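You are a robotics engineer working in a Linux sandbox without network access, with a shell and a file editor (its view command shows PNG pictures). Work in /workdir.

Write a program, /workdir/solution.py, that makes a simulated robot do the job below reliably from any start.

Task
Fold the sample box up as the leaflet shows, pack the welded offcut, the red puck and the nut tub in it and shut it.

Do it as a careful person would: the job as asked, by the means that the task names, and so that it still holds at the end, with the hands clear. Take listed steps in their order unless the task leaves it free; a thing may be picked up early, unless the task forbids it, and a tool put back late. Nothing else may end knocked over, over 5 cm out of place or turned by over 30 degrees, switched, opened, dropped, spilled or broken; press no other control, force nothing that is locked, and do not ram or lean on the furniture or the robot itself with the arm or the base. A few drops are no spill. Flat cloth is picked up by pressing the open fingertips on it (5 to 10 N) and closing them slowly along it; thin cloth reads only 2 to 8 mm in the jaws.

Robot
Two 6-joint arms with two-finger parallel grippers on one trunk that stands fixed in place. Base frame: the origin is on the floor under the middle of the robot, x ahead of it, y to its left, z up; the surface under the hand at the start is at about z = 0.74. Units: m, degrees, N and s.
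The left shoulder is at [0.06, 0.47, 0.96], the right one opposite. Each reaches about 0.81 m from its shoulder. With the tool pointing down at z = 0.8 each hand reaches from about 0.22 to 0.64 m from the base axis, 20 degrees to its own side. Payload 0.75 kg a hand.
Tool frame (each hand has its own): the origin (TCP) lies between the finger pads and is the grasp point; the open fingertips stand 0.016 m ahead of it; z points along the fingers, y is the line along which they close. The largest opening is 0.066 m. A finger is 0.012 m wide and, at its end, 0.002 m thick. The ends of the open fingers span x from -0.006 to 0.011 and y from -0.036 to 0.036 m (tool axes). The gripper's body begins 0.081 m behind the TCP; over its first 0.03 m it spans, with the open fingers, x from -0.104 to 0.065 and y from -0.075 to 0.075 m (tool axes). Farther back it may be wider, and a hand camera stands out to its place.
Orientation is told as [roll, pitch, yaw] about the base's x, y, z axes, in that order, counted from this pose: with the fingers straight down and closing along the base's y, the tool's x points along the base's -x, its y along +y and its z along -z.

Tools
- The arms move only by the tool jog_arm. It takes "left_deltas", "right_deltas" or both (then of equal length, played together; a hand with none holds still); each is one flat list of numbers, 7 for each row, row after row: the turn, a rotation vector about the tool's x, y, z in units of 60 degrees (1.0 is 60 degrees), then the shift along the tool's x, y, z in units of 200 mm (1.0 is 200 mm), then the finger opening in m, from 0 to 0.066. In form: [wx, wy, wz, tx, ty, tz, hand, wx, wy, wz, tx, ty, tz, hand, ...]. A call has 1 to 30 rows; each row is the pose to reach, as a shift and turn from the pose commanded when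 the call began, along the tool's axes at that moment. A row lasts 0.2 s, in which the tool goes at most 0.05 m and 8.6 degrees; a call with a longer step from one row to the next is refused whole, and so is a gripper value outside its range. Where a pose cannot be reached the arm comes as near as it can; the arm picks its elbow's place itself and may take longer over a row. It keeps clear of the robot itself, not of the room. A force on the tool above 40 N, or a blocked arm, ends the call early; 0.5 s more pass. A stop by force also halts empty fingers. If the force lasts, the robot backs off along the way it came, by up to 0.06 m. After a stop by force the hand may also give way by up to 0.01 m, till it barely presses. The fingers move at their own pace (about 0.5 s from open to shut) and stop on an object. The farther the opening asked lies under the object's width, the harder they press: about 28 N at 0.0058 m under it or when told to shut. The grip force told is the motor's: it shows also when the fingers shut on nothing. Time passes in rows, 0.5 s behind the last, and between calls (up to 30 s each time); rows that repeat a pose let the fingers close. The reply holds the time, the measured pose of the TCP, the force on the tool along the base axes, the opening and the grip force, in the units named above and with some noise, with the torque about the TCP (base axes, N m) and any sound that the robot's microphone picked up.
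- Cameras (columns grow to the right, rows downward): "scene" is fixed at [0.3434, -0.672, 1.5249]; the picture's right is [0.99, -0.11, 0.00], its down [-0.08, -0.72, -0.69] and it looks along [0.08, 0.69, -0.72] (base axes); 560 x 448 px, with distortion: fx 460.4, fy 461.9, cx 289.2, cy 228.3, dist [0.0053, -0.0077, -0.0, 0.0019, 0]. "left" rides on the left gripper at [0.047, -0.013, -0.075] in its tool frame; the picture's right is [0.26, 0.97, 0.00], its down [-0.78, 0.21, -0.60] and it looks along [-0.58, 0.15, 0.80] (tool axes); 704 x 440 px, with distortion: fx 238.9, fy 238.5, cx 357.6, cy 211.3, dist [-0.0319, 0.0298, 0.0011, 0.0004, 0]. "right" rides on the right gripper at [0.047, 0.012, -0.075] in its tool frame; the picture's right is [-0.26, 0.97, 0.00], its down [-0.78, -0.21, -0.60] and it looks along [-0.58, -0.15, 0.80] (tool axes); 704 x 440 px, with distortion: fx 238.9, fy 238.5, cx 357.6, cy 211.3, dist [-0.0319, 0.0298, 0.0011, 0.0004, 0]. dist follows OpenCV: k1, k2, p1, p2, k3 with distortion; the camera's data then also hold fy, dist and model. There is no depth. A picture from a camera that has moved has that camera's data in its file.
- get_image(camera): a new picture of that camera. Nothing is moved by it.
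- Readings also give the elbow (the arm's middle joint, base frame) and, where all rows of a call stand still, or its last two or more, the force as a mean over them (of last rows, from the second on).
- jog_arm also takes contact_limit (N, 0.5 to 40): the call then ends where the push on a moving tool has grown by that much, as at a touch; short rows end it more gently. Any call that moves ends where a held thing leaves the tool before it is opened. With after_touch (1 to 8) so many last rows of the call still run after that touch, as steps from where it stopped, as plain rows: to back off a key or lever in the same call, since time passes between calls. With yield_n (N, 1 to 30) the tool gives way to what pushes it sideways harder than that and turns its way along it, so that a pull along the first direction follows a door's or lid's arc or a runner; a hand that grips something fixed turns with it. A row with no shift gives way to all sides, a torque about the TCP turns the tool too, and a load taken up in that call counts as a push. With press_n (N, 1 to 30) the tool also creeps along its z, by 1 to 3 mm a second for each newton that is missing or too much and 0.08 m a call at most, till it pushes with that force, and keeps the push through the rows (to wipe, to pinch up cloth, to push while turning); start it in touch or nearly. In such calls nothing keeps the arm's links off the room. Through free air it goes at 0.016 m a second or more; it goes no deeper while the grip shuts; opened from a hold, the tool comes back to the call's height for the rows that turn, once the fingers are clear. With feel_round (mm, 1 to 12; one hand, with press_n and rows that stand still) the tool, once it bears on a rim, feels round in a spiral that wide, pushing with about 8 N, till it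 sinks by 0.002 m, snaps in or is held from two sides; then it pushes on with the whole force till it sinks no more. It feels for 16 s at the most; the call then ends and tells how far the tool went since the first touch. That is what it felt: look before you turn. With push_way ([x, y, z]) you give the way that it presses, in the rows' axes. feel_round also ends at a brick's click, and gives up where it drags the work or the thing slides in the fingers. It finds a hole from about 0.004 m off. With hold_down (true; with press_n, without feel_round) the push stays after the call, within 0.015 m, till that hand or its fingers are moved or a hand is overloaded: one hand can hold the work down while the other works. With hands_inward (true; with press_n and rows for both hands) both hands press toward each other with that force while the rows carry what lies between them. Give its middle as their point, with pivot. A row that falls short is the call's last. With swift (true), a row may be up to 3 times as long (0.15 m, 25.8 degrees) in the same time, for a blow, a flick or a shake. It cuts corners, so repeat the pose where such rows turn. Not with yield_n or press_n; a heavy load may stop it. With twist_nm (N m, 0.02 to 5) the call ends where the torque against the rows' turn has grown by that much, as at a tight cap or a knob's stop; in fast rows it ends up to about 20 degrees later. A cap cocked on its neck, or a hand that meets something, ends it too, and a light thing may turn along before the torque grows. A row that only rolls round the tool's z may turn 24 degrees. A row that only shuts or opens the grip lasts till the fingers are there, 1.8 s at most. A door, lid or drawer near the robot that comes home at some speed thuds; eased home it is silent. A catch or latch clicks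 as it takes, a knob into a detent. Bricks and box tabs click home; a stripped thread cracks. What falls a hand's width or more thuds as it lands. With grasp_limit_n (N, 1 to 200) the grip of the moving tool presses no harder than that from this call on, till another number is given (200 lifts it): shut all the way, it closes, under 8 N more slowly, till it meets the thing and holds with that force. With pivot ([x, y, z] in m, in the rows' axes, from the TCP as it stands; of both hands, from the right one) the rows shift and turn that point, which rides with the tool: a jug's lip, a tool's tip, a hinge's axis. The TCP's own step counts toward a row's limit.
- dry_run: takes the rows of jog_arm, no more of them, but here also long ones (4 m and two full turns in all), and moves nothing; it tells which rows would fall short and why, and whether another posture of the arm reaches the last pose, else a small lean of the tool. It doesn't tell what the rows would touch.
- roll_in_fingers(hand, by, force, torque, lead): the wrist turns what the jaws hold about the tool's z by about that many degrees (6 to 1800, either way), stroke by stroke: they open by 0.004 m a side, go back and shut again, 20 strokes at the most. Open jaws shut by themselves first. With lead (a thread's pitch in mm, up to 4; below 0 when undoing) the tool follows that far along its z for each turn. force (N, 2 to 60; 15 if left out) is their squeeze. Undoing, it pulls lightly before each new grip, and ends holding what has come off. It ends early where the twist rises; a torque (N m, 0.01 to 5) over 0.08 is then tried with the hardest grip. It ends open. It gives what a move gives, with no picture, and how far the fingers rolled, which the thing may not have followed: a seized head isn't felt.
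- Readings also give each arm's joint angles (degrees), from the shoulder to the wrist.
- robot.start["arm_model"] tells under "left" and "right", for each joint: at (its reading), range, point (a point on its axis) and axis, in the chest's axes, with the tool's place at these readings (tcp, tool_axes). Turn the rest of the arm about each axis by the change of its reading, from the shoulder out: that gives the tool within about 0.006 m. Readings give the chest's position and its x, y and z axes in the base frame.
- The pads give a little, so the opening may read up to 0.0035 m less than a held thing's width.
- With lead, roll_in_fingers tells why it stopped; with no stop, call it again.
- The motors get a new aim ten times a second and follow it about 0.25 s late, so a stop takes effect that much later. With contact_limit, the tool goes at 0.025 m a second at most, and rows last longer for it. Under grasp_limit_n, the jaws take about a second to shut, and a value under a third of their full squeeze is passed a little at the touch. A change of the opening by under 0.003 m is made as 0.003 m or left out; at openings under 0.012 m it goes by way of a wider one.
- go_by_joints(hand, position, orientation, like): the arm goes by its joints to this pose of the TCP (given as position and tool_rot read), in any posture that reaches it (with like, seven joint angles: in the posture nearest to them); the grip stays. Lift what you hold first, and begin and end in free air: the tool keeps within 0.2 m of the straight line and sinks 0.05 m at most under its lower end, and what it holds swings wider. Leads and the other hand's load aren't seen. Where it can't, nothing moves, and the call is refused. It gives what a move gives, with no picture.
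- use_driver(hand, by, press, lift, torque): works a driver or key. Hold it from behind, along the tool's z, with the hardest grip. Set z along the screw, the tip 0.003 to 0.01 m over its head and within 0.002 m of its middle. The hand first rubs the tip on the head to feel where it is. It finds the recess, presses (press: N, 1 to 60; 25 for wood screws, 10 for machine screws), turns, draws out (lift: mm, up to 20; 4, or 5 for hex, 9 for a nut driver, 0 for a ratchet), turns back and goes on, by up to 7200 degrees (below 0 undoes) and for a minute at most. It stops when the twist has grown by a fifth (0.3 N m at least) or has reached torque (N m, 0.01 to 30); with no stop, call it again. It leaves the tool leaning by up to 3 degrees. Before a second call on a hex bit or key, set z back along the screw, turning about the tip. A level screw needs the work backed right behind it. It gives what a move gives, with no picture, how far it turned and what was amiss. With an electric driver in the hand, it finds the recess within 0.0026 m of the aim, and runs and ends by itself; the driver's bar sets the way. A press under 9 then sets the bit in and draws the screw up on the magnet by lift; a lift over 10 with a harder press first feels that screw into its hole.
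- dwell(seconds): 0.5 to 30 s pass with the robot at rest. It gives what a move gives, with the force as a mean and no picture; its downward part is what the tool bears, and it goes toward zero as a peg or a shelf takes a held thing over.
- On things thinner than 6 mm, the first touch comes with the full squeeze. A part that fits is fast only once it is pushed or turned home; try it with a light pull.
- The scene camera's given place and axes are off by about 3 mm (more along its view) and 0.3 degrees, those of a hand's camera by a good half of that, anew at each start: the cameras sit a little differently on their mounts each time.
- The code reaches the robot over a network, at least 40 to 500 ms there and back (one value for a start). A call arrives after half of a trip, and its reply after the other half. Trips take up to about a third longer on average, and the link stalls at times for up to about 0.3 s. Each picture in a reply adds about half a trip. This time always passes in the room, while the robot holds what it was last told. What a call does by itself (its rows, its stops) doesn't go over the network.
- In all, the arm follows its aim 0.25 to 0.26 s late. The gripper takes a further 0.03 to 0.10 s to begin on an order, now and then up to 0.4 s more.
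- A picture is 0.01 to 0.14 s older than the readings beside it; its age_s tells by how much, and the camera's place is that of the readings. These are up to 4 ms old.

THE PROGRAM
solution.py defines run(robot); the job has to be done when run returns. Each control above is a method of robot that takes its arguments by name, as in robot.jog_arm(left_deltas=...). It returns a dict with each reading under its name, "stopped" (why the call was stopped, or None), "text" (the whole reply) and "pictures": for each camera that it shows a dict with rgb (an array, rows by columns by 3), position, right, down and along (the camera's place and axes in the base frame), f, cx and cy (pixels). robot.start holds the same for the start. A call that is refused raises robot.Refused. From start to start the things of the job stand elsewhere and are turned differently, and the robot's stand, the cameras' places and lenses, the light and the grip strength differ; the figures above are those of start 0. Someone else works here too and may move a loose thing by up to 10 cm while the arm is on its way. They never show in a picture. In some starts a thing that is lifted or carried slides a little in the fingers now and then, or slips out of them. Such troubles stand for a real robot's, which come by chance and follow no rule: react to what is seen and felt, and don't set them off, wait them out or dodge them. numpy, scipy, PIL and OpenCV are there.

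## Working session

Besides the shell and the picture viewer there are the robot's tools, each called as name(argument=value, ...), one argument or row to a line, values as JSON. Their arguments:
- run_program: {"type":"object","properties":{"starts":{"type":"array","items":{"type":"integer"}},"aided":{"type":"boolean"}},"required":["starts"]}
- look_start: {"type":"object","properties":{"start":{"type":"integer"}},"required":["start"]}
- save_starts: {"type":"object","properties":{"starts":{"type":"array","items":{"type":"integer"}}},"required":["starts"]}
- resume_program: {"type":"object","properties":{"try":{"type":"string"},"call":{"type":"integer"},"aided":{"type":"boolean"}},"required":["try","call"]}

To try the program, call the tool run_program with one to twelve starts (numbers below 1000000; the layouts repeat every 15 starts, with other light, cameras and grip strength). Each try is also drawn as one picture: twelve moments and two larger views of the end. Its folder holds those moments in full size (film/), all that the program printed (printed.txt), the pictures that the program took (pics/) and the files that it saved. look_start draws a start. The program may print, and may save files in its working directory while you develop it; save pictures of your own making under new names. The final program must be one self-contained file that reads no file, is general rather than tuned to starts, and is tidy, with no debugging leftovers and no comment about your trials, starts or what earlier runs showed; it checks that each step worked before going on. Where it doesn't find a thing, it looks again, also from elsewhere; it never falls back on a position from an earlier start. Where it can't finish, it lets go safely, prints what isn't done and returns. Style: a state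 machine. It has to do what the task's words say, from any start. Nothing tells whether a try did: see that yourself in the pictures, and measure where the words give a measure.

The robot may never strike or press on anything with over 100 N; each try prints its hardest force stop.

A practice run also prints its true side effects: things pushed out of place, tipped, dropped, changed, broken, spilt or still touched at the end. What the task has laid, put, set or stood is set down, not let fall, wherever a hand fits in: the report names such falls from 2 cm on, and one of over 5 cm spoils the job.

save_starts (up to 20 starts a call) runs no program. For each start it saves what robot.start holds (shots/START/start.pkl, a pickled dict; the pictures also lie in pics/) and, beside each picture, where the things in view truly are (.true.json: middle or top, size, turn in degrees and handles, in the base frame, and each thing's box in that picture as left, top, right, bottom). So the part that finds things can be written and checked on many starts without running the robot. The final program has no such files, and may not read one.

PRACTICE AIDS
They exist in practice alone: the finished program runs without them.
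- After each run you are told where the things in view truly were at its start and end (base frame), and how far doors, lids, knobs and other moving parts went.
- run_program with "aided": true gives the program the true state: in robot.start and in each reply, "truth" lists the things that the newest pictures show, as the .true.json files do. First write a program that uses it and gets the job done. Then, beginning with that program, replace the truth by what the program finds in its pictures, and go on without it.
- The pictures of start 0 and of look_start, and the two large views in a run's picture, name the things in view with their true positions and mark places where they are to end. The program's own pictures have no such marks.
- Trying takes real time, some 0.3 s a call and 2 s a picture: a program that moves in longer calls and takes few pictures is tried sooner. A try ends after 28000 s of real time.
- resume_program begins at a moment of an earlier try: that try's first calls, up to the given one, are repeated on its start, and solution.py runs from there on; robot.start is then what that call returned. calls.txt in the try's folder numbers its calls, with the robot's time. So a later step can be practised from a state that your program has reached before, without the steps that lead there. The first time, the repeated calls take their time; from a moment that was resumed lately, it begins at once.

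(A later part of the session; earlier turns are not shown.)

```bash
cd /workdir/dev; cat sight.py; cat aid.py; cat ../w.sh ../f.sh
```

```text
from core import *

# ---------------------------------------------------------------- finding things by their outlines


def morph(mask, operation, size):
    return cv2.morphologyEx(mask.astype(np.uint8), operation, cv2.getStructuringElement(cv2.MORPH_ELLIPSE, (size, size))) > 0


def blobs(mask, least):
    """The columns and rows of each connected part of a mask that has at least so many pixels, the largest first."""
    _, labels, stats, _ = cv2.connectedComponentsWithStats(mask.astype(np.uint8))
    areas = stats[:, cv2.CC_STAT_AREA]
    return [np.argwhere(labels == number)[:, ::-1] for number in np.argsort(-areas) if number and areas[number] >= least]


def robot_pixels(view):
    """The dark parts of a picture that reach in from its border."""
    labels = cv2.connectedComponents(morph(is_gripper(view.rgb), cv2.MORPH_CLOSE, 3).astype(np.uint8))[1]
    return morph(np.isin(labels, np.setdiff1d(np.r_[labels[0], labels[-1], labels[:, 0], labels[:, -1]], 0)), cv2.MORPH_DILATE, 5)


def evidence(view, colour):
    """For each pixel: 1 where it has a colour, -1 where it has another, and 0 where the robot or a label may hide it."""
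    smooth = cv2.blur(view.rgb, (3, 3))
    own = colour(smooth)
    against = is_green(smooth) | ~(is_colourless(smooth) | morph(own, cv2.MORPH_DILATE, 5)) if colour in (is_red, is_yellow) else True
    return np.where(robot_pixels(view), 0, np.where(own, 1, -1 * against)).astype(np.float32)


def posed(points, pose):
    return points @ rot(Z * pose[3]).T + pose[:3]


def silhouette(view, solids, pose):
    mask = np.zeros(view.rgb.shape[:2], np.uint8)
    for points in solids:
        corners = (16 * view.project(posed(points, pose))).clip(-1e5, 1e5).astype(np.int32)
        cv2.fillConvexPoly(mask, cv2.convexHull(corners), 1, shift=4)
    return mask


def climb(score, x, steps, halvings):
    """Pattern search for the x with the highest score."""
    x = np.array(x, float)
    top = score(x)
    for halving in range(halvings):
        moves = np.r_[steps, -steps] / 2 ** halving
        for _ in range(12):
            scores = [score(x + move) for move in moves]
            if max(scores) <= top:
                break
            x, top = x + moves[np.argmax(scores)], max(scores)
    return x, top


def match(view, values, solids, starts, steps):
    """The pose (x, y, z, heading) at which some solids cover the evidence best, and how sure that is, up to 1."""
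    def score(pose):
        mask = silhouette(view, solids, pose)
        return cv2.mean(values, mask)[0] * cv2.countNonZero(mask)
    pose, _ = max((climb(score, start, steps, 1) for start in starts), key=lambda found: found[1])
    pose, top = climb(score, pose, steps / 2, 3)
    mask = silhouette(view, solids, pose)
    area = cv2.countNonZero(mask) + 1
    rim = morph(mask, cv2.MORPH_DILATE, 2 * int(2 + np.sqrt(area) / 12) + 1) & ~morph(mask, cv2.MORPH_DILATE, 3)
    return pose, top / area - (values[rim] > 0).sum() / (rim.sum() + 1)


def in_work_area(point):
    return 170 < point[0] < 740 and abs(point[1]) < 560


def seek_box(view, angles):
    """The pose that best explains the largest patch of card in a view, or None."""
    values = evidence(view, is_card)
    solids = [np.c_[PANELS[name].outline, np.full(len(PANELS[name].outline), CARD)] @ R.T + t
              for name, (R, t) in place_panels(angles).items()]
    middle = np.concatenate(solids).mean(0)
    for pixels in blobs(morph(values > 0, cv2.MORPH_OPEN, 3), 800):
        spot = view.on_level([pixels.mean(0)], TABLE + middle[2])[0]
        if in_work_area(spot):
            starts = [(*(spot - rot(Z * heading) @ middle)[:2], TABLE, heading) for heading in range(0, 360, 30)]
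            return match(view, values, solids, starts, np.diag([16.0, 16, 0, 10])[[0, 1, 3]])[0]
    return None


def disc(radius, *levels):
    return np.array([(radius * cos(a), radius * sin(a), z) for a in range(0, 360, 15) for z in levels])


def block(*spans):
    return np.array(list(itertools.product(*spans)), float)


class Item:
    """A thing to pack. Its pose is the place of its foot and the heading of its length; the fingers take it by its width."""

    def __init__(self, name, colour, solids, sure):
        self.name, self.colour, self.solids, self.sure = name, colour, solids, sure
        self.length, self.width, self.height = np.concatenate(solids).max(0) * [2, 2, 1]
        self.round = len(solids) == 1
        self.pose = None   # while it stands on the table
        self.seat = None   # its pose in the box's axes, once it is packed

    def fit(self, view, pose, values=None):
        """The pose near a given one at which a view shows the item, and how sure that is (1 is sure enough)."""
        starts = [pose + vec(0, 0, 0, turn) for turn in ((0,) if self.round else range(0, 180, 30))]
        steps = np.diag([4.0, 4, 0, 10])[[0, 1] if self.round else [0, 1, 3]]
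        pose, quality = match(view, evidence(view, self.colour) if values is None else values, self.solids, starts, steps)
        return pose, quality / self.sure

    def seek(self, view, level):
        """The places in a view where the item may be, standing at a level, each with how sure that is."""
        values = evidence(view, self.colour)
        mask = values > 0 if self.round else morph(values > 0, cv2.MORPH_OPEN, 3)
        for pixels in blobs(morph(mask, cv2.MORPH_CLOSE, 5), 25)[:12]:
            pose = vec(*view.on_level([pixels.mean(0)], level + 0.7 * self.height)[0, :2], level, 0)
            area = cv2.contourArea(cv2.convexHull(pixels.astype(np.int32)))
            around = view.colours(view.project(posed(disc(48, 0), pose)))
            if in_work_area(pose) and 0.35 < area / (silhouette(view, self.solids, pose).sum() + 1) < 2.5 \
                    and (self.round or (is_green(around) | is_card(around)).mean() > 0.6):
                yield self.fit(view, pose, values)

    def spheres(self, pose):
        centres = block((12 - self.length / 2, self.length / 2 - 12), (12 - self.width / 2, self.width / 2 - 12), (11, self.height - 11))
        return np.c_[posed(centres, pose), np.full(len(centres), 11.0 if self.round else 13.0)]


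def things_to_pack():
    channel = [block((-25, 25), (-20, 20), (0, 3))] + [block((-25, 25), (17 * s, 20 * s), (0, 22)) for s in (1, -1)]
    return [Item('welded offcut', is_colourless, channel, 0.4),
            Item('red puck', is_red, [disc(20, 0, 20)], 0.4),
            Item('nut tub', is_yellow, [disc(21, 21, 26)], 0.25)]


class Table:
    """The outline of the table's top, and of the leaflet that stands on it, from some views."""

    def __init__(self, views):
        cells = np.stack(np.meshgrid(np.arange(150, 900, 5.0), np.arange(-750, 750, 5.0), TABLE, indexing='ij'), -1)[:, :, 0]
        green, white = np.zeros((2, *cells.shape[:2]), bool)
        for view in views:
            colours = view.colours(view.project(cells)) * ((cells - view.eye) @ view.axes[:, 2] > 50)[..., None]
            green |= morph(is_green(colours), cv2.MORPH_OPEN, 3)
            white |= is_colourless(colours) & (colours.min(-1) > 110)

        def patches(mask, least):
            return [cells[pixels[:, 1], pixels[:, 0], :2].astype(np.float32) for pixels in blobs(mask, least)]
        if not patches(green, 300):
            raise Trouble('the table is not to be seen')
        self.outline = cv2.convexHull(np.concatenate(patches(green, 300)))
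        within = np.reshape([self.margin(cell) > 25 for cell in cells.reshape(-1, 3)], green.shape)
        sheets = patches(morph(morph(white & ~green, cv2.MORPH_CLOSE, 7), cv2.MORPH_OPEN, 7) & within, 300)
        self.leaflet = cv2.convexHull(sheets[0] if sheets else np.float32([(900, 0)]))
        corners = self.leaflet[:, 0]
        foot = [a + (b - a) * share for a, b in zip(corners, np.roll(corners, -1, 0)) for share in shares(np.linalg.norm(b - a) / 20)]
        self.obstacles = np.array([(x + 12 + 0.2 * z, y, TABLE + z, 16) for x, y in foot if x < 720 for z in range(8, 190, 28)]).reshape(-1, 4)

    def margin(self, point):
        """How far within the table's edge a point lies."""
        return cv2.pointPolygonTest(self.outline, (float(point[0]), float(point[1])), True)

    def is_free(self, point, room=0):
        """Whether a point lies on the table, so far from its edge and from the leaflet."""
        return self.margin(point) > room and cv2.pointPolygonTest(self.leaflet, (float(point[0]), float(point[1])), True) < -room


# The angles at which the front wall, its top and the inner wall may come to rest.
STRIP_SHAPES = ((4, 0, 0), (28, 0, 0), (51, 5, 3), (51, 32, 8), (51, 54, 22), (51, 30, 62), (51, 56, 57), (28, 56, 57), (89, 78, 100))


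class Eyes(Body):
    """Keeps track of where the box and the things to pack are."""

    def __init__(self, robot):
        super().__init__(robot)
        self.items, self.table = things_to_pack(), None
        self.belief.mount = {hand: calibrate_mount(hand, robot.start['pictures'][hand], OPEN) for hand in HANDS}

    def absorb(self, views, name=None, guesses=()):
        """Bring the belief up to date with some views; a crease's angle is sought from each of the guesses."""
        trials = []
        for doubt in (0, 1):
            trial = self.belief.copy()
            trial.loosen(12 * doubt, 4 * doubt)
            trial.doubt(4 * doubt)
            if name:
                trial.guess(views, name, guesses)
            fitting, sought = np.sum([[len(panels) for panels in trial.absorb(view)] for view in views], 0)
            trials.append(((fitting + 3) / (sought + 4) - 0.05 * doubt, trial))
            if trials[-1][0] > 0.7:
                break
        share, trial = max(trials, key=lambda entry: entry[0])
        self.saw(views, trial, [entry[0] for entry in trials])  # dev
        if share < 0.45:
            raise Trouble('the box does not look as it should')
        self.belief.adopt(trial)
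        for view in views:
            self.belief.seat(view)

    def look(self, *cameras):
        views = [self.view(camera) for camera in cameras]
        self.absorb(views)
        return views[0]

    def find_box(self, views):
        """Find the box anywhere in some views, with its creases about as they were. Returns whether it was found."""
        starts = [(self.belief.x[PLACE], views[0])]
        for view in views:
            pose = seek_box(view, self.belief.angles)
            if pose is not None:
                starts += [(pose[[0, 1, 3]], view), (vec(*posed(vec(0, 90, 0), pose)[:2], pose[3] + 180), view)]
        trials = []
        for place, first in starts:
            trial = self.belief.copy()
            trial.reset(PLACE, place, [20, 20, 6])
            counts = [[len(panels) for panels in trial.absorb(view)] for view in [first] + [view for view in views if view is not first]]
            trials.append((*np.sum(counts, 0), trial))
        fitting, sought, trial = max(trials, key=lambda entry: entry[0])
        self.saw(views, trial, [fitting, sought])  # dev
        if fitting < 0.5 * sought + 30:
            return False
        self.belief.adopt(trial)
        for view in views:
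            self.belief.seat(view)
        return True

    def find_creases(self, views):
        """Seek anew the angle of each crease whose panels the views do not show where they should be."""
        belief = self.belief
        belief.loosen(4, 2)
        for name in HINGES:
            if name in belief.locked or name in ('top', 'inner'):
                continue
            names = ('front', 'top', 'inner') if name == 'front' else (name,)
            trials = [belief.try_angles(views, {crease: belief.angle(crease) for crease in names}, MOVED_BY[name])]
            if trials[0][0] < (0.9 if name == 'front' else 0.6) * trials[0][1] + 5:
                guesses = STRIP_SHAPES if name == 'front' else [(angle,) for angle in range(0, 100, 16)]
                trials += [belief.try_angles(views, dict(zip(names, guess)), MOVED_BY[name]) for guess in guesses]
            scores = [3 * fitting - 2 * sought + 10 * (number == 0) for number, (fitting, sought, _) in enumerate(trials)]
            for crease in names:
                belief.expect(crease, trials[np.argmax(scores)][2].angle(crease), 5)
        self.absorb(views)

    def find_items(self, views, items):
        """Find things on the table or in the box. Returns those that are not to be seen."""
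        missing = []
        for item in sorted(items, key=lambda item: not item.round):
            others = [self.whereabouts(thing) for thing in self.items if thing is not item and thing.round and thing not in missing
                      and self.whereabouts(thing) is not None and not item.round]
            sightings = [(pose, sure) for view in views for pose, sure in item.seek(view, TABLE)
                         if sure > 1 and self.table.is_free(pose) and all(np.linalg.norm((pose - place)[:2]) > 30 for place in others)]
            if not sightings:
                missing.append(item)
                continue
            votes = [sure + sum(more for place, more in sightings if np.linalg.norm((pose - place)[:2]) < 20) for pose, sure in sightings]
            self.note(item, sightings[np.argmax(votes)][0])
        return missing

    def note(self, item, pose):
        """Remember where an item stands: on the table, or in the box."""
        spot = self.belief.to_box(pose[:3])
        if abs(spot[0]) < 84 and abs(spot[1]) < 59:
            item.pose, item.seat = None, vec(*spot[:2], CARD, pose[3] - self.belief.x[5])
        else:
            item.pose, item.seat = vec(*pose[:2], TABLE, pose[3]), None

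    def in_box(self, seat):
        return vec(*self.belief.to_world(seat[:3]), seat[3] + self.belief.x[5])

    def whereabouts(self, item):
        return item.pose if item.seat is None else self.in_box(item.seat)
import os,pickle,re,sys,time
from job import *
np.set_printoptions(precision=1,suppress=True,linewidth=220,legacy='1.25')
KNOWN=set(['stopped','text','time','chest position','chest axes','truth','pictures','arm_model','taken','stops so far'])
TRUE={'front':'front wall','top':'wall top','inner':'inner wall','back':'back wall','lid':'lid','flap':'lid flap'}
for s,n in ((1,'right'),(-1,'left')):
    TRUE['side',s]=n+' side'; TRUE['front ear',s]=n+' front ear'; TRUE['back ear',s]=n+' back ear'; TRUE['wing',s]=n+' lid wing'
def short(k): return k if isinstance(k,str) else ''.join(w[0] for w in k[0].split()).upper()+'+-'[k[1]<0]
def I(v): return '['+' '.join(str(int(round(float(a)))) for a in v)+']'
def draw(belief,view,path):
    im=view.rgb.clip(0,255).astype(np.uint8)[...,::-1].copy(); belief.seat(view)
    idx,px,n,_,oc=belief.edges(view,np.zeros((6,STATE_SIZE)))
    for p,o in zip(px,oc): cv2.circle(im,tuple(int(v) for v in np.round(p*4)),3,(255,0,0) if o else (0,255,255),-1,cv2.LINE_AA,2)
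    cv2.imwrite(path,im)
class Dev:
    """mixin: logging, truth, saved shots, resume"""
    n=0; T={}; now=0; stop_at=None
    def call(self,control,**kw):
        r=super().call(control,**kw); self.n+=1; self.now=r.get('time',self.now)
        if r.get('truth'): self.T={**self.T,**{t['name'].replace('sample box ',''):t for t in r['truth']}}
        ex={k:v for k,v in r.items() if k not in KNOWN and not k.startswith(('left_','right_')) and 'joints allow' not in k}
        if ex or r.get('stopped'): print('   !!',self.n,str(r.get('stopped') or ex)[:150])
        return r
    def view(self,camera):
        v=super().view(camera); v.n=self.n; return v
    def dump(self,views,name,**more):
        keep=[v.rgb for v in views]
        for v in views: v.rgb=v.rgb.clip(0,255).astype(np.uint8)
        pickle.dump(dict(views=views,belief=self.belief,truth=self.T,**more),open(name,'wb'))
        for v,k in zip(views,keep): v.rgb=k
    def saw(self,views,trial,shares):
        if len(shares)>1 and shares[0]<1: print('   look',self.n,*[f'{s:.2f}' for s in shares])
        for v in views: draw(trial,v,f'look_{v.n:03d}.jpg')
        A=self.true_angles()
        if len(shares)>1 or any(abs(trial.angle(k)-a)>8 for k,a in A.items()): self.dump(views,f'look_{self.n:03d}.pkl')
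    def saw_item(self,view,item,pose,sure,held=None):
        im=view.rgb.clip(0,255).astype(np.uint8)[...,::-1].copy(); m=silhouette(view,item.solids,pose)
        cv2.drawContours(im,cv2.findContours(m,cv2.RETR_LIST,cv2.CHAIN_APPROX_NONE)[0],-1,(255,0,255)); cv2.imwrite(f'look_{view.n:03d}i.jpg',im)
        self.dump([view],f'item_{self.n:03d}.pkl',item=item.name,pose=pose,held=held)
        t=self.T.get(item.name); e=I(pose[:3]+Z*item.height/2-1000*np.array(t['centre'])) if t else ''
        print('   item',self.n,item.name[-4:],f'{sure:.1f}',e,'' if held is None else 'slip'+I((pose-held)[:3]))
    def true_angles(self): return {k:self.T[v]['now'] for k,v in TRUE.items() if v in self.T}
    def tell(self,what,room,cost,plan):
        B=self.belief
        def txt(p):
            if isinstance(p,Aim): return I(B.to_box(p.fingertip()))+I(p.R[:,2]@B.axes*10)
            if isinstance(p,Straddle): return f'{p.hand[0]} {I(p.spot[:2])} {p.lean} {p.flip}'
            if isinstance(p,np.ndarray): return I(p[:,2]@B.axes*10) if p.ndim==2 else I(p) if len(p)<5 else ''
            if isinstance(p,(tuple,list)): return ' '.join(map(txt,p))
            return str(p).replace('left','l').replace('right','r')
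        print(f'  > {what} room {room:.0f}:',txt(plan))
    def report(self,tag='',hand=None,est=False):
        A=self.true_angles(); P=self.__dict__.setdefault('told',{}); s=''
        for k,a in A.items():
            e=self.belief.angle(k); off=est and abs(e-a)>5
            if abs(a-P.get(k,0))>2.9 or off: s+=f' {short(k)}={a:.0f}'+(f'({e:.0f})' if off else ''); P[k]=a
        if not A and est:
            for k,e in self.belief.angles.items():
                if abs(e-P.get(k,0))>4: s+=f' {short(k)}~{e:.0f}'; P[k]=e
        t=self.T.get('sample box')
        if t:
            c=np.r_[1000*np.array(t['centre']),t['yaw']]
            if abs(c-P.get('box',0)).max()>4: s+=f" box{I(c)}"; P['box']=c
            d=self.belief.x[PLACE]-c[[0,1,3]]; d[2]=wrap(d[2])
            if est and (abs(d).max()>9 or tag=='mid'): s+=f' OFF{I(d)}'
        for h in ([hand] if isinstance(hand,str) else hand or []):
            a=self.actual(h); m=self.aim(h)
            s+=f' |{h[0]} e{I((a.p-m.p)@self.belief.axes)} o{a.opening:.0f}'
        print(f'[{self.n}] {tag}:{s}')
    def test_pinch(self,hand,shut):
        for f in getattr(self,'limits',()):
            self.move({hand:[shut]},step=9,stay=6,grasp_limit_n=f); self.report(f'limit {f} grip {self.arms[hand].grip}',hand)
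    def track(self,hand,start=False):
        t=self.T.get('sample box'); a=self.actual(hand)
        if not t: return
        now=(a.p,atan2(a.R[1,1],a.R[0,1]),1000*np.array(t['centre']),t['yaw'])
        if start: self.t0=now; return
        p,y,c,h=self.t0; turn=wrap(now[1]-y); pred=now[0]+rot(Z*turn)@(c-p)
        if getattr(self,'tracking',0): print('      moved',I([*((now[2]-c)@self.belief.axes)[:2],now[3]-h]),'holder says',I([*((pred-c)@self.belief.axes)[:2],turn]),'F',I(self.arms[other(hand)].force),I(self.arms[hand].force))
    def mark(self,hand):
        M=self.__dict__.setdefault('marks',[]); M.append((hand,self.arms[hand].q.copy())); B=self.belief
        if getattr(self,'marking',0): print('   marks',*[np.round([B.to_box(Aim(*B.tool(h,q)[:2],66).fingertip(f))[2] for f in (1,-1)],1) for h,q in M[-3:]])
    def report_items(self):
        o=[]
        for it in self.items:
            p=self.whereabouts(it); t=self.T.get(it.name)
            o.append(it.name[-4:]+' '+('?' if p is None else I(p[[0,1,3]]) if it.seat is None else 'in'+I(it.seat[[0,1,3]]))+(f" e{I(p[:2]-1000*np.array(t['centre'][:2]))}" if t and p is not None else ''))
        print('   items',*o)
    def show(self,*names,hands=HANDS):
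        A=self.true_angles(); B=self.belief
        print('      ',' '.join(f"{short(k)}={A[k]:.1f}" for k in names if k in A),*[I(B.to_box(self.actual(h).fingertip())) for h in hands])
    def enter(self,state):
        print(f'== {state} n={self.n} t={self.now:.0f} cpu={time.process_time():.0f}',flush=True); self.save(state)
        if state==self.stop_at: raise StopIteration
    def save(self,state=''):
        pickle.dump({k:v for k,v in self.__dict__.items() if k not in ('robot','stop_at')},open(f'state_{self.n:03d}.pkl','wb'))
    def load(self,path): self.__dict__.update(pickle.load(open('/workdir/runs/'+path,'rb')))
class D(Dev,Job): pass
def go(robot,state=None,path=None,stop_at=None,cls=D,most=6,**attrs):
    import job; job.MOST_SETBACKS=most
    try:
        if path and '/' not in path:
            d=path+'_'+os.getcwd().split('_')[-1]; n=re.search(rf'== {state} n=(\d+)',open(f'/workdir/runs/{d}/printed.txt').read())[1]; path=f'{d}/state_{int(n):03d}.pkl'
        if path: b=cls.__new__(cls); b.robot=robot; b.load(path)
        else: b=cls(robot)
        b.stop_at=stop_at; b.__dict__.update(attrs)
        if state:
            name='survey'; b.survey=lambda:(b.__dict__.pop('survey'),state)[1]; b.enter=lambda s:b.__dict__.pop('enter')
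        b.run()
    except StopIteration: pass
    except Exception:
        import traceback; print(traceback.format_exc()[-1100:])
    print(' '*3000)
#!/bin/bash
# write a dev solution.py: ./w.sh "args of go after robot"
cat > /workdir/solution.py <<X
import sys; sys.path.insert(0,'/workdir/dev')
from aid import *
def run(robot): go(robot,$1)
X
#!/bin/bash
# compact view of the newest N runs: states, troubles and the last lines before each trouble
for d in $(ls -d runs/* | tail -${1:-1}); do echo "=== $d"; grep -v '^ *$' $d/printed.txt | python3 -c "
import sys,re
L=[l.rstrip()[:${2:-150}] for l in sys.stdin]; keep=set()
for i,l in enumerate(L):
    if re.match(r'[a-z_]+: |Traceback|Not done|\w+Error',l): keep|=set(range(max(0,i-${3:-5}),i+1))
    if ('!!' in l and 'click' not in l) or 'final' in l or l.startswith('The box') or 'recovered' in l or 'OFF' in l: keep.add(i)
print(' '.join(re.sub(r'== (\w+) n=(\d+).*',lambda m:m[1][:12]+':'+m[2],l) for l in L if l.startswith('==')), [l for l in L if l.startswith('==')][-1].split(' t=')[1])
for i in sorted(keep): print(L[i])
"; done
```

```bash
cd /workdir; for k in 65 66; do echo "=== $k"; awk '/== shut/{f=1} f' runs/081_start$k/printed.txt | grep -v '^ *$' | head -30 | cut -c1-170; done
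```

```text
=== 65
== shut n=618 t=1153 cpu=83
  > shut the lid room 28: l 0 [2 -6 -8] [0 4 -9]
[624] pressed: |r e[-1 -1 0] o0
[629] back up: lid=9 |l e[2 5 1] o0 |r e[-1 -1 0] o0
[630] lid over: back=91 lid=42 |l e[0 2 1] o0 |r e[-1 -1 0] o0
[634] lid low: lid=61 BE+=94(88) |l e[0 1 2] o0 |r e[-1 0 -1] o0
[637] flap (-60, 65): flap=60 |l e[1 2 2] o0 |r e[0 -1 -1] o0
       back=90.4 lid=62.1 flap=60.1 [1 0 72] [0 -63 51]
[638] flap (-47, 65): back=83 lid=70 flap=74 |l e[2 6 0] o0 |r e[0 -5 -6] o0
       back=82.9 lid=70.4 flap=74.1 [2 5 70] [0 -55 44]
[639] flap (-46, 68): flap=84 |l e[2 8 3] o0 |r e[1 -2 -3] o0
       back=81.9 lid=71.9 flap=84.0 [2 5 70] [1 -50 40]
[640] flap (-47, 76): |l e[3 11 11] o0 |r e[2 -1 -4] o0
       back=83.1 lid=71.2 flap=84.9 [3 4 69] [2 -51 39]
   !! 641 stopped in row 4 (left hand): the force on the tool passed its limit at 40 N (the readings are from after the stop); the commanded pose is now the mea
[642] flap (-48, 83): back=87 lid=66 box[416 -23 741 -22] |l e[9 9 21] o0 |r e[7 -3 -2] o0
       back=87.1 lid=66.2 flap=86.2 [9 1 71] [8 -54 41]
[643] flap in: back=90 lid=77 flap=41 |l e[4 3 5] o0 |r e[0 5 8] o0
[644] home: lid=85 flap=34 |l e[3 2 6] o0
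== check n=645 t=1208 cpu=85
   look 655 0.03 0.70
[655] final: back=43(104) lid=46(72) flap=53(90) box[385 20 741 -27]
== shut n=655 t=1225 cpu=93
  > move the box room 4: l side -1 [-84 35 6][0 0 -10]
   look 657 0.16 0.79
   !! 658 stopped in row 4 (left hand): the force on the tool passed its limit at 40 N (the readings are from after the stop); the commanded pose is now the mea
shut: stopped in row 4 (left hand): the force on the tool passed its limit at 40 N (the readings are from after the stop); the commanded pose is now the measured one
== recover n=658 t=1240 cpu=93
   items fcut in[41 2 -277] e[4 6] puck in[-44 -9 -332] e[3 -4]  tub in[-3 25 -332] e[4 -3]
[669] recovered: back=52 flap=29(101) box[393 12 741 -28]
=== 66
== shut n=674 t=1413 cpu=92
  > shut the lid room 29: l 0 [2 -6 -8] [0 4 -9]
[679] pressed: |r e[0 -2 0] o0
[684] back up: back=91 lid=8 |l e[2 6 2] o0 |r e[-1 -2 0] o0
[685] lid over: lid=39 BE-=97 |l e[-1 5 2] o0 |r e[-1 -2 0] o0
[689] lid low: lid=59 BE-=97(79) |l e[0 4 3] o0 |r e[-3 -3 2] o0
[693] flap (-60, 65): lid=63 flap=56 |l e[1 5 1] o0 |r e[-1 0 0] o0
       back=89.2 lid=62.7 flap=56.2 [1 4 71] [-1 -63 52]
[694] flap (-47, 65): back=81 lid=72 flap=68 |l e[2 10 0] o0 |r e[0 -5 -6] o0
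       back=80.6 lid=72.3 flap=68.3 [2 9 70] [0 -55 44]
[695] flap (-46, 68): flap=80 |l e[2 12 3] o0 |r e[-1 -2 -3] o0
       back=80.4 lid=72.5 flap=80.0 [2 9 69] [-1 -51 39]
[696] flap (-47, 76): |l e[3 13 9] o0 |r e[1 -2 -4] o0
       back=80.9 lid=73.8 flap=81.5 [3 7 67] [1 -52 38]
   !! 697 stopped in row 4 (left hand): the force on the tool passed its limit at 40 N (the readings are from after the stop); the commanded pose is now the mea
[698] flap (-48, 83): box[407 -26 741 -23] |l e[13 13 21] o0 |r e[6 -1 1] o0
       back=79.8 lid=72.4 flap=80.6 [14 5 71] [6 -52 43]
[699] flap in: back=90 lid=75 flap=41 |l e[5 2 7] o0 |r e[0 5 10] o0
shut: the flap has not gone in
== recover n=699 t=1466 cpu=94
   items fcut in[-41 -5 -102] e[6 15] puck in[42 4 -157] e[4 -2]  tub in[4 -25 -157] e[3 1]
[712] recovered: back=52(89) lid=44(87) flap=42(80) W+=88(80) BE-=90(83) OFF[2 1 180]
== shut n=712 t=1491 cpu=131
== check n=712 t=1491 cpu=131
[721] final: back=52(88) lid=44(85) flap=42(80) W+=88(80) BE-=90(83) OFF[2 0 180]
== shut n=721 t=1536 cpu=135
shut: no room to move the box
== recover n=721 t=1536 cpu=136
   items fcut in[42 1 -287] e[5 10] puck in[-42 -4 -337] e[3 -2]  tub in[-4 26 -337] e[3 2]
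[730] recovered: flap=42(75) BE-=90(82)
```

```bash
cd /workdir; for k in 60 61 62 63 64 67 68 69 70 71; do echo "=== $k"; awk '/== shut/{f=1} f' runs/081_start$k/printed.txt | grep -v '^ *$' | grep -E '> shut|back=|flap in|home|final' | cut -c1-130; done
```

```text
=== 60
  > shut the lid room 28: r 0 [-2 -6 -8] [0 4 -9]
[672] lid over: back=91 lid=43 |l e[1 -2 0] o0 |r e[0 0 2] o0
       back=90.4 lid=62.1 flap=65.0 [-1 -62 52] [-1 -2 72]
[681] flap (-47, 65): back=81 lid=72 flap=76 |l e[-3 -3 -3] o0 |r e[-3 5 1] o0
       back=81.2 lid=71.5 flap=76.1 [-3 -53 47] [-3 4 71]
       back=80.7 lid=72.6 flap=85.5 [-3 -49 43] [-3 4 71]
       back=82.1 lid=76.2 flap=85.1 [-3 -52 39] [-4 1 65]
[684] flap (-48, 83): back=85 lid=87 BE-=89 |l e[0 0 -3] o0 |r e[-2 6 -1] o0
       back=84.7 lid=87.4 flap=88.0 [0 -50 40] [-2 -2 50]
[685] flap in: |l e[1 2 1] o0 |r e[-2 6 -1] o0
[686] home: lid=96 |r e[0 4 -3] o0
[697] final: flap=82 BE+=90(96)
=== 61
  > shut the lid room 28: l 0 [2 -6 -8] [0 4 -9]
[666] lid over: back=91 lid=42 |l e[0 1 2] o0 |r e[0 0 0] o0
[673] flap (-60, 65): back=88 lid=67 flap=60 |l e[1 2 -1] o0 |r e[-1 0 -2] o0
       back=87.7 lid=66.8 flap=59.9 [1 1 69] [-1 -63 50]
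[674] flap (-47, 65): back=81 lid=74 flap=75 BE+=90 |l e[2 6 -2] o0 |r e[0 -5 -7] o0
       back=80.8 lid=74.1 flap=74.9 [2 5 68] [0 -54 43]
       back=80.8 lid=74.3 flap=86.9 [2 5 68] [0 -49 39]
       back=81.9 lid=77.4 flap=89.4 [4 3 63] [2 -51 37]
[677] flap (-48, 83): back=85 lid=87 |l e[3 9 0] o0 |r e[1 0 -5] o0
       back=84.6 lid=87.3 flap=89.1 [3 1 50] [1 -50 38]
[678] flap in: BE-=89 |l e[3 8 -1] o0 |r e[-1 2 0] o0
[679] home: lid=96 flap=83 |l e[2 7 -3] o0
[690] final: lid=96(90) BE+=90(96) BE-=89(79)
=== 62
  > shut the lid room 28: r 0 [-2 -6 -8] [0 4 -9]
[666] back up: back=91 lid=10 |l e[-1 -1 0] o0 |r e[-4 6 1] o0
       back=88.6 lid=66.7 flap=60.7 [0 -64 51] [-3 1 69]
[676] flap (-47, 65): back=86 flap=80 |l e[0 -6 -6] o0 |r e[-3 4 -1] o0
       back=86.0 lid=69.1 flap=80.2 [0 -56 44] [-3 2 68]
       back=85.1 lid=70.7 flap=89.5 [0 -51 40] [-3 2 68]
       back=84.9 lid=78.9 flap=92.1 [0 -51 39] [-3 1 59]
       back=85.2 lid=89.9 flap=87.3 [2 -51 39] [-2 -1 47]
[680] flap in: |l e[1 -2 -2] o0 |r e[-2 6 -4] o0
[681] home: lid=95 flap=85 |r e[-2 6 -2] o0
[692] final: BE+=89
=== 63
  > shut the lid room 28: l 0 [2 -6 -8] [0 4 -9]
[607] lid over: back=91 lid=44 |l e[1 1 1] o0 |r e[0 -1 0] o0
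       back=88.5 lid=68.0 flap=61.2 [1 -1 68] [0 -64 50]
[614] flap (-47, 65): back=83 lid=74 flap=78 |l e[2 4 -3] o0 |r e[0 -5 -7] o0
       back=83.2 lid=73.5 flap=78.3 [2 2 67] [0 -55 43]
       back=82.8 lid=73.9 flap=89.9 [2 3 67] [0 -49 40]
       back=83.6 lid=80.7 flap=92.7 [2 1 59] [0 -50 38]
       back=84.9 lid=88.6 flap=87.7 [2 -1 49] [-1 -50 39]
[618] flap in: BE-=89 |l e[2 7 -2] o0 |r e[-1 1 -1] o0
[619] home: back=88 lid=95 flap=85 |l e[1 5 -2] o0
[630] final:
=== 64
  > shut the lid room 29: r 0 [-2 -6 -8] [0 4 -9]
[660] back up: back=91 lid=8 |l e[1 -1 0] o0 |r e[-3 6 1] o0
       back=91.1 lid=67.6 flap=58.1 [0 -64 50] [-3 0 68]
       back=91.1 lid=74.9 flap=69.6 [-1 -56 44] [-4 5 67]
       back=91.1 lid=75.0 flap=84.8 [-1 -50 40] [-4 5 67]
       back=91.1 lid=78.3 flap=87.9 [-1 -51 39] [-4 3 62]
       back=91.1 lid=89.4 flap=87.5 [1 -50 39] [-2 0 47]
[674] flap in: |l e[1 0 -1] o0 |r e[-2 8 -4] o0
[675] home: lid=96 flap=82 |r e[-2 7 -3] o0
[686] final: back=86 lid=97(91) flap=81(87) BE+=89(100)
=== 67
  > shut the lid room 27: r 0 [-2 -6 -8] [0 4 -9]
[677] back up: back=91 lid=10 |l e[1 -1 0] o0 |r e[-6 4 1] o0
       back=90.6 lid=62.2 flap=62.5 [1 -63 52] [-3 -1 71]
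[687] flap (-47, 65): back=86 lid=68 flap=78 |l e[0 -6 -5] o0 |r e[-4 3 1] o0
       back=85.6 lid=67.7 flap=77.8 [0 -56 45] [-4 2 70]
       back=85.4 lid=68.9 flap=86.5 [-1 -52 40] [-5 1 69]
       back=86.6 lid=74.3 flap=93.2 [0 -51 40] [-5 -1 62]
       back=84.7 lid=87.2 flap=88.0 [2 -50 40] [-5 -1 50]
[691] flap in: BE+=90 |l e[1 -1 -1] o0 |r e[-4 6 -1] o0
[692] home: lid=95 flap=84 |r e[-3 5 -3] o0
[703] final:
=== 68
  > shut the lid room 27: r 0 [-2 -6 -8] [0 4 -9]
[691] lid over: back=91 lid=42 |l e[0 -2 0] o0 |r e[-1 2 2] o0
       back=90.8 lid=61.2 flap=57.6 [0 -64 51] [-3 0 72]
[699] flap (-47, 65): back=80 lid=73 flap=66 BE-=90 |l e[-1 -6 -6] o0 |r e[-4 8 0] o0
       back=80.2 lid=73.0 flap=66.1 [-1 -56 44] [-4 6 70]
       back=80.2 lid=73.1 flap=75.3 [-1 -52 41] [-4 7 70]
       back=81.7 lid=77.2 flap=82.7 [-1 -52 40] [-5 4 64]
[702] flap (-48, 83): back=84 lid=87 flap=88 |l e[2 0 -2] o0 |r e[-4 8 1] o0
       back=84.5 lid=86.8 flap=87.9 [2 -51 40] [-4 0 51]
[703] flap in: BE+=89 |l e[1 -1 -1] o0 |r e[-4 8 0] o0
[704] home: lid=96 flap=83 |r e[-2 7 -2] o0
[715] final: lid=96(88) BE+=89(97)
=== 69
  > shut the lid room 28: r 0 [-2 -6 -8] [0 4 -9]
[652] lid over: back=91 lid=42 |l e[0 -1 0] o0 |r e[-1 2 1] o0
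       back=90.7 lid=61.3 flap=59.8 [-1 -63 52] [-3 0 72]
[661] flap (-47, 65): back=84 lid=69 flap=75 |l e[-2 -5 -5] o0 |r e[-3 6 1] o0
       back=83.5 lid=68.9 flap=74.9 [-2 -55 45] [-3 4 71]
       back=83.0 lid=69.7 flap=86.1 [-3 -50 41] [-3 5 71]
       back=82.3 lid=76.3 flap=86.9 [-3 -52 39] [-6 3 64]
       back=84.6 lid=87.3 flap=88.0 [-1 -51 39] [-4 0 50]
[665] flap in: |l e[0 1 2] o0 |r e[-4 8 -1] o0
[666] home: back=88 lid=95 BE-=92 |r e[-2 7 -3] o0
[677] final: flap=83
=== 70
  > shut the lid room 28: r 0 [-2 -6 -8] [0 4 -9]
[689] lid over: back=91 lid=43 |l e[3 -2 0] o0 |r e[3 1 1] o0
[697] flap (-60, 65): back=87 lid=69 flap=57 |l e[0 -1 -1] o0 |r e[1 3 -2] o0
       back=87.0 lid=68.6 flap=57.1 [0 -64 51] [1 2 68]
[698] flap (-47, 65): back=81 lid=75 flap=72 BE+=90 BE-=88 |l e[-1 -5 -5] o0 |r e[1 7 -3] o0
       back=80.6 lid=74.6 flap=72.4 [-1 -55 45] [1 6 67]
       back=80.6 lid=74.5 flap=84.6 [-1 -50 42] [1 6 67]
       back=81.7 lid=76.9 flap=84.7 [-3 -52 39] [-2 4 64]
[701] flap (-48, 83): back=85 lid=88 flap=88 |l e[1 0 -2] o0 |r e[1 7 -1] o0
       back=84.8 lid=87.7 flap=87.9 [1 -50 40] [1 -1 49]
[702] flap in: |l e[0 -1 1] o0 |r e[1 7 -1] o0
[703] home: lid=95 flap=84 |r e[2 6 -2] o0
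[714] final:
=== 71
  > shut the lid room 28: r 0 [-2 -6 -8] [0 4 -9]
[644] lid over: back=91 lid=43 |l e[-1 -1 0] o0 |r e[1 0 1] o0
[651] flap (-60, 65): back=88 lid=67 flap=58 |l e[0 -1 0] o0 |r e[-1 1 -1] o0
       back=87.7 lid=67.1 flap=58.3 [0 -63 52] [-1 0 69]
[652] flap (-47, 65): back=81 lid=75 flap=72 |l e[0 -6 -5] o0 |r e[-1 5 -2] o0
       back=80.9 lid=74.6 flap=71.8 [0 -55 45] [-1 4 68]
       back=80.8 lid=74.9 flap=84.8 [-1 -50 40] [-1 4 67]
       back=82.2 lid=78.5 flap=87.9 [-1 -51 39] [-3 1 62]
[655] flap (-48, 83): back=85 lid=88 |l e[1 0 -3] o0 |r e[-1 6 -1] o0
       back=84.7 lid=88.0 flap=87.9 [1 -50 40] [-1 -2 49]
[656] flap in: BE-=89 |l e[2 0 0] o0 |r e[-1 6 -2] o0
[657] home: lid=96 flap=82 |r e[0 5 -3] o0
[668] final: lid=96(86)
```

```bash
cd /workdir/dev; sed -n 1,260p steps.py
```

```text
from sight import *

# ---------------------------------------------------------------- getting about, and moving the box

PRESS = 19.0      # holds the card down whichever way the joints' friction acts
HOLD = 15.0       # holds a pinched wall down
GAPE = 58.0       # the opening with which the fingers go down over a wall
AMPLE = 12.0      # so much room to every limit is enough
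NO_PUSH = np.zeros(3)
NOTHING = np.zeros((0, 4))


def surface_points(number, spacing=11):
    grid = np.mgrid[-121:121:spacing, -141:233:spacing].reshape(2, -1).T
    grid = grid[inside(PANELS[NAMES[number]].outline, grid)]
    return np.r_[np.c_[grid, np.full(len(grid), CARD / 2)], EDGE_POINT[EDGE_PANEL == number][::2]]


SURFACE = {name: surface_points(number) for number, name in enumerate(NAMES)}


def kind(name):
    return name if isinstance(name, str) else name[0]


def outward(name):
    """The way from a panel's crease to its far edge on the flat blank."""
    return np.cross(Z, PANELS[name].axis)


def depth(name):
    """How far a panel reaches from its crease."""
    return ((PANELS[name].outline - PANELS[name].pivot[:2]) @ outward(name)[:2]).max()


def crease_spots(name, beyond=0.0):
    """Places along a crease at which to work on it, so far beyond it."""
    places = {'side': (0, -35, 35), 'wing': (160, 145, 175), 'front ear': (98,), 'back ear': (101,)}.get(kind(name), (0, -40, 40))
    along = abs(PANELS[name].axis) * (name[1] if 'ear' in kind(name) else 1)
    return [PANELS[name].pivot * [1, 1, 0] + along * place + outward(name) * beyond for place in places]


def parked(hand):
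    side = np.sign(SHOULDER[hand][1])
    return Aim([330, side * 330, 980], rot(Z * -side * 30) @ FINGERS_DOWN, OPEN)


def carried(aim, before, after):
    """The aim that lies to the box after a change as it did before."""
    return Aim(after.to_world(before.to_box(aim.p)), after.axes @ before.axes.T @ aim.R, aim.opening, aim.push)


def leaning(hand, point, lean, swing=0.0):
    """Tool axes with the wrist leaned from over a point toward the shoulder, or `swing` beside that way."""
    way = point - SHOULDER[hand]
    return rot(Z * (atan2(way[1], way[0]) + swing)) @ rot(-Y * lean) @ FINGERS_DOWN


def swept(hand, aims):
    """The room that an arm takes on its way down to the first of some aims, through them, and up from the last."""
    return np.concatenate([arm_spheres(hand, aim) for aim in (aims[0].but(Z * 45), *aims, aims[-1].but(Z * 45))])


def ranked(options):
    """The options (room, cost, plan) that have room, the best mix of room and cost first."""
    return sorted((option for option in options if option[0] > 0), key=lambda option: option[1] - min(option[0], 30) - 2 * min(option[0], 10))


def paired(first, second, plan):
    """The option that needs two others, one for each hand."""
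    room = min(first[0], second[0], 30)
    return room, first[1] + second[1] + room - (min(first[0], 30) + min(second[0], 30)) / 2, plan


class Hands(Eyes):
    """Finds room for the hands, takes them from place to place, and lays the box where a step needs it."""

    def __init__(self, robot):
        super().__init__(robot)
        self.surroundings = NOTHING
        self.setbacks = 0      # in the present step; each makes the choice of how to do it more varied
        self.chance = np.random.default_rng(0)

    def angle(self, name):
        return self.belief.angle(name)

    def take_stock(self, but=None):
        """Note what there is to keep clear of, besides the box."""
        loose = [item.spheres(item.pose) for item in self.items if item.pose is not None and item is not but]
        self.surroundings = np.concatenate([self.table.obstacles, *loose])

    def card_points(self, angles=None, without=None):
        placed = place_panels({**self.belief.angles, **(angles or {})}, self.belief.origin, self.belief.axes)
        points = np.concatenate([SURFACE[name] @ R.T + t for name, (R, t) in placed.items() if without not in chain(name)])
        return np.c_[points, np.full(len(points), CARD / 2)]

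    def box_points(self, angles=None, without=None):
        """What stands up of the box or lies in it, as spheres."""
        points = self.card_points(angles, without)
        packed = [item.spheres(self.in_box(item.seat)) for item in self.items if item.seat is not None]
        return np.concatenate([points[points[:, 2] > TABLE + 12], *packed])

    def room(self, hand, aims, obstacles=NOTHING):
        """The least margin that some aims leave; where a hand presses down, the table has to be under it."""
        obstacles = np.r_[self.surroundings, obstacles]
        least = np.inf
        for aim in aims:
            least = min(least, freedom(hand, aim, obstacles))
            if aim.push[2] < -8:
                least = min(least, 2 * (self.table.margin(aim.lowest_tip()) - 5))
            if least <= 0:
                break
        return least

    def choose(self, options, what):
        options = ranked((room, cost + self.chance.uniform(0, 8 * self.setbacks), plan) for room, cost, plan in options)
        if not options:
            raise Trouble(f'no room to {what}')
        self.tell(what, *options[0])  # dev
        return options[0][2]

    # ---- through free air

    def way_round(self, hand, start, goal):
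        """The aim half way between two others that keeps the arm clear of the other one."""
        middle = way_between(hand, start, goal, 1, 1)[1](0.5)
        obstacles = np.r_[self.surroundings, arm_spheres(other(hand), self.aim(other(hand)))]

        def gap(via):
            aims = [way_between(hand, *ends, 1, 1)[1](share) for ends in ((start, via), (goal, via)) for share in (0.3, 0.65, 1)]
            return min(15, *(gap_between(arm_spheres(hand, aim), obstacles) for aim in aims))
        back = unit((SHOULDER[hand] - middle.p) * [1, 1, 0])
        return max((within_reach(hand, middle.but(back * far + Z * high)) for far in (0, 50, 100) for high in (0, 50)), key=gap)

    def travel(self, goals):
        """Take the hands to the goals: up, across, and down."""
        height = self.card_points()[:, 2].max() + 45
        paths = {}
        for hand, goal in goals.items():
            up, over = (within_reach(hand, aim.but(Z * max(0, height - aim.lowest_tip()[2], TABLE + 60 - aim.lowest_tip()[2])))
                        for aim in (self.aim(hand).but(push=NO_PUSH), goal))
            paths[hand] = [up, self.way_round(hand, up, over), over, goal]
        self.move(paths, step=32, turn=7, stay=1, free=True, grasp_limit_n=200)

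    def park(self, *hands):
        goals = {hand: parked(hand) for hand in hands if np.linalg.norm(self.aim(hand).p - parked(hand).p) > 20}
        if goals:
            self.travel(goals)

    def approach(self, hand, aim, height):
        """Bring a hand over an aim and look; returns the aim, moved along with what the look has corrected."""
        before = self.belief.copy()
        self.travel({hand: within_reach(hand, aim.but(Z * height, push=NO_PUSH))})
        self.look(hand)
        return carried(aim, before, self.belief)

    def let_up(self, hand, lift=0.0):
        """Take a press off, and the fingers up by `lift`."""
        eased = self.aim(hand).but(push=NO_PUSH)
        self.move({hand: [eased, within_reach(hand, eased.but(Z * lift))]}, step=15, free=lift > 10, stay=1)

    def let_go(self, hand, opening=GAPE):
        self.move({hand: [self.aim(hand).but(opening=opening, push=NO_PUSH)]}, stay=2, grasp_limit_n=200)
        self.let_up(hand, 50)

    def withdraw(self):
        """Let go of whatever the hands hold or press, and draw them back the way the fingers point."""
        self.move({hand: [self.aim(hand).but(opening=max(self.arms[hand].opening + 6, 26), push=NO_PUSH)] for hand in HANDS},
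                  stay=2, grasp_limit_n=200)
        for hand in sorted(HANDS, key=lambda hand: -self.aim(hand).p[2]):
            aim = self.aim(hand)
            if aim.p[2] < TABLE + 200:
                self.move({hand: [within_reach(hand, aim.but(25 * Z - 35 * aim.R[:, 2]))]}, step=12, free=True)
            self.park(hand)

    # ---- pressing and pinching

    def plan_pin(self, hand, spots, obstacles):
        """The ways in which a hand's closed fingers can press on one of some spots of the flat card."""
        for spot, lean, swing, spin in itertools.product(spots, (0, 12, 22, 32, 42), (0, -25, 25, -50, 50), (0, -45, 45)):
            if lean or not swing:
                point = self.belief.to_world(spot + Z * CARD)
                aim = touch(point, leaning(hand, point, lean, swing) @ rot(Z * spin), 0, push=-Z * PRESS)
                yield self.room(hand, [aim, aim.but(Z * 45)], obstacles), 0.25 * lean + 0.05 * abs(swing) + 0.05 * abs(spin), aim

    def press(self, hand, aim):
        aim = self.approach(hand, aim, 45)
        eased = aim.but(push=NO_PUSH)
        self.reach({hand: eased.but(Z * 7)}, within=2.5, step=15)
        self.move({hand: [eased, aim]}, step=4, stay=1)
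        self.report('pressed', hand)  # dev

    def handles(self):
        """The raised side walls; or, while there is none, the raised ears."""
        return [name for name in HINGES if kind(name) == 'side' and self.angle(name) > 45] \
            or [name for name in HINGES if 'ear' in kind(name) and self.angle(name) > 55 and self.angle(PANELS[name].parent) < 20]

    def pinch_aims(self, name, upright=False):
        """The ways in which a hand can take a raised wall, ear or wing by its faces, each with its cost."""
        across = self.belief.axes @ outward(name)
        spots = [spot + X * name[1] * 4 for spot in crease_spots(name)] if 'ear' in kind(name) else crease_spots(name)
        rolls = (0,) if upright or self.angle('front') > 70 else (0, 12, 24)
        for spot, lean, roll, flip in itertools.product(spots, range(-50, 51, 10), rolls, (1, -1)):
            point = self.belief.to_world(spot + Z * 6 + outward(name) * 4 * sin(roll))
            yield 0.25 * abs(lean) + 0.5 * roll, touch(point, tool_axes(across, lean, roll, flip), 0)

    def gaping(self, name, aim):
        """The open fingers before a pinch, set evenly about the panel however far that leans."""
        opened = aim.but(self.belief.axes @ outward(name) * depth(name) * cos(min(self.angle(name), 90)) / 2, GAPE, NO_PUSH)
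        return opened.but(Z * (aim.fingertip() - opened.lowest_tip())[2])

    def descent(self, name, aim):
        return [self.gaping(name, aim).but(Z * height) for height in (0, 14, 28)]

    def pinch(self, hand, name, aim):
        before = self.belief.copy()
        self.reach({hand: self.approach(hand, self.gaping(name, aim), 50)}, within=2, step=15)
        self.move({hand: [carried(aim, before, self.belief)]}, step=6, stay=2)
        self.report('pinched', hand)  # dev
        if not 0.5 < self.arms[hand].opening < 9:
            raise Trouble('the fingers did not close on the card')

    def plan_hold(self, hand, wall, obstacles):
        return ranked((self.room(hand, [way.but(push=-Z * HOLD) for way in self.descent(wall, aim)], obstacles), cost, aim)
                      for cost, aim in self.pinch_aims(wall, upright=True))

    def hold(self, hand, wall, aim):
        """Hold a side wall upright, and the box down by it."""
        self.pinch(hand, wall, aim)
        lower = self.aim(hand).but(-Z * 3)
        self.move({hand: [lower, lower.but(push=-Z * HOLD)]}, stay=1)
        self.belief.expect(wall, 89, 3)
        self.belief.loosen(3, 2)

    # ---- laying the box where a step has room

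    @contextlib.contextmanager
    def imagining(self, place):
        real, self.belief = self.belief, self.belief.at(place)
        try:
            yield
        finally:
            self.belief = real

    def clearance(self, place):
        """How far the box at a place would be from touching anything, or from tipping off the table."""
        with self.imagining(place):
            points = self.card_points()
        return min(gap_between(points[::2], self.surroundings), self.table.margin(points.mean(0)) - 25)

    def slide_path(self, place):
        """Places on the way to another: shifting and turning together, or else one after the other."""
        along = np.linspace(0, 1, 7)
        early, late = np.minimum(2 * along, 1), np.maximum(2 * along - 1, 0)
        paths = [self.belief.x[PLACE] + np.c_[shift, shift, turn] * self.belief.way_to(place)
                 for shift, turn in ((along, along), (early, late), (late, early))]
        return max(paths, key=lambda path: min(8, *map(self.clearance, path[1:-1])))

    def plan_carry(self, path):
        obstacles, later = self.box_points(), [self.belief.at(place) for place in path[:0:-2]]
```

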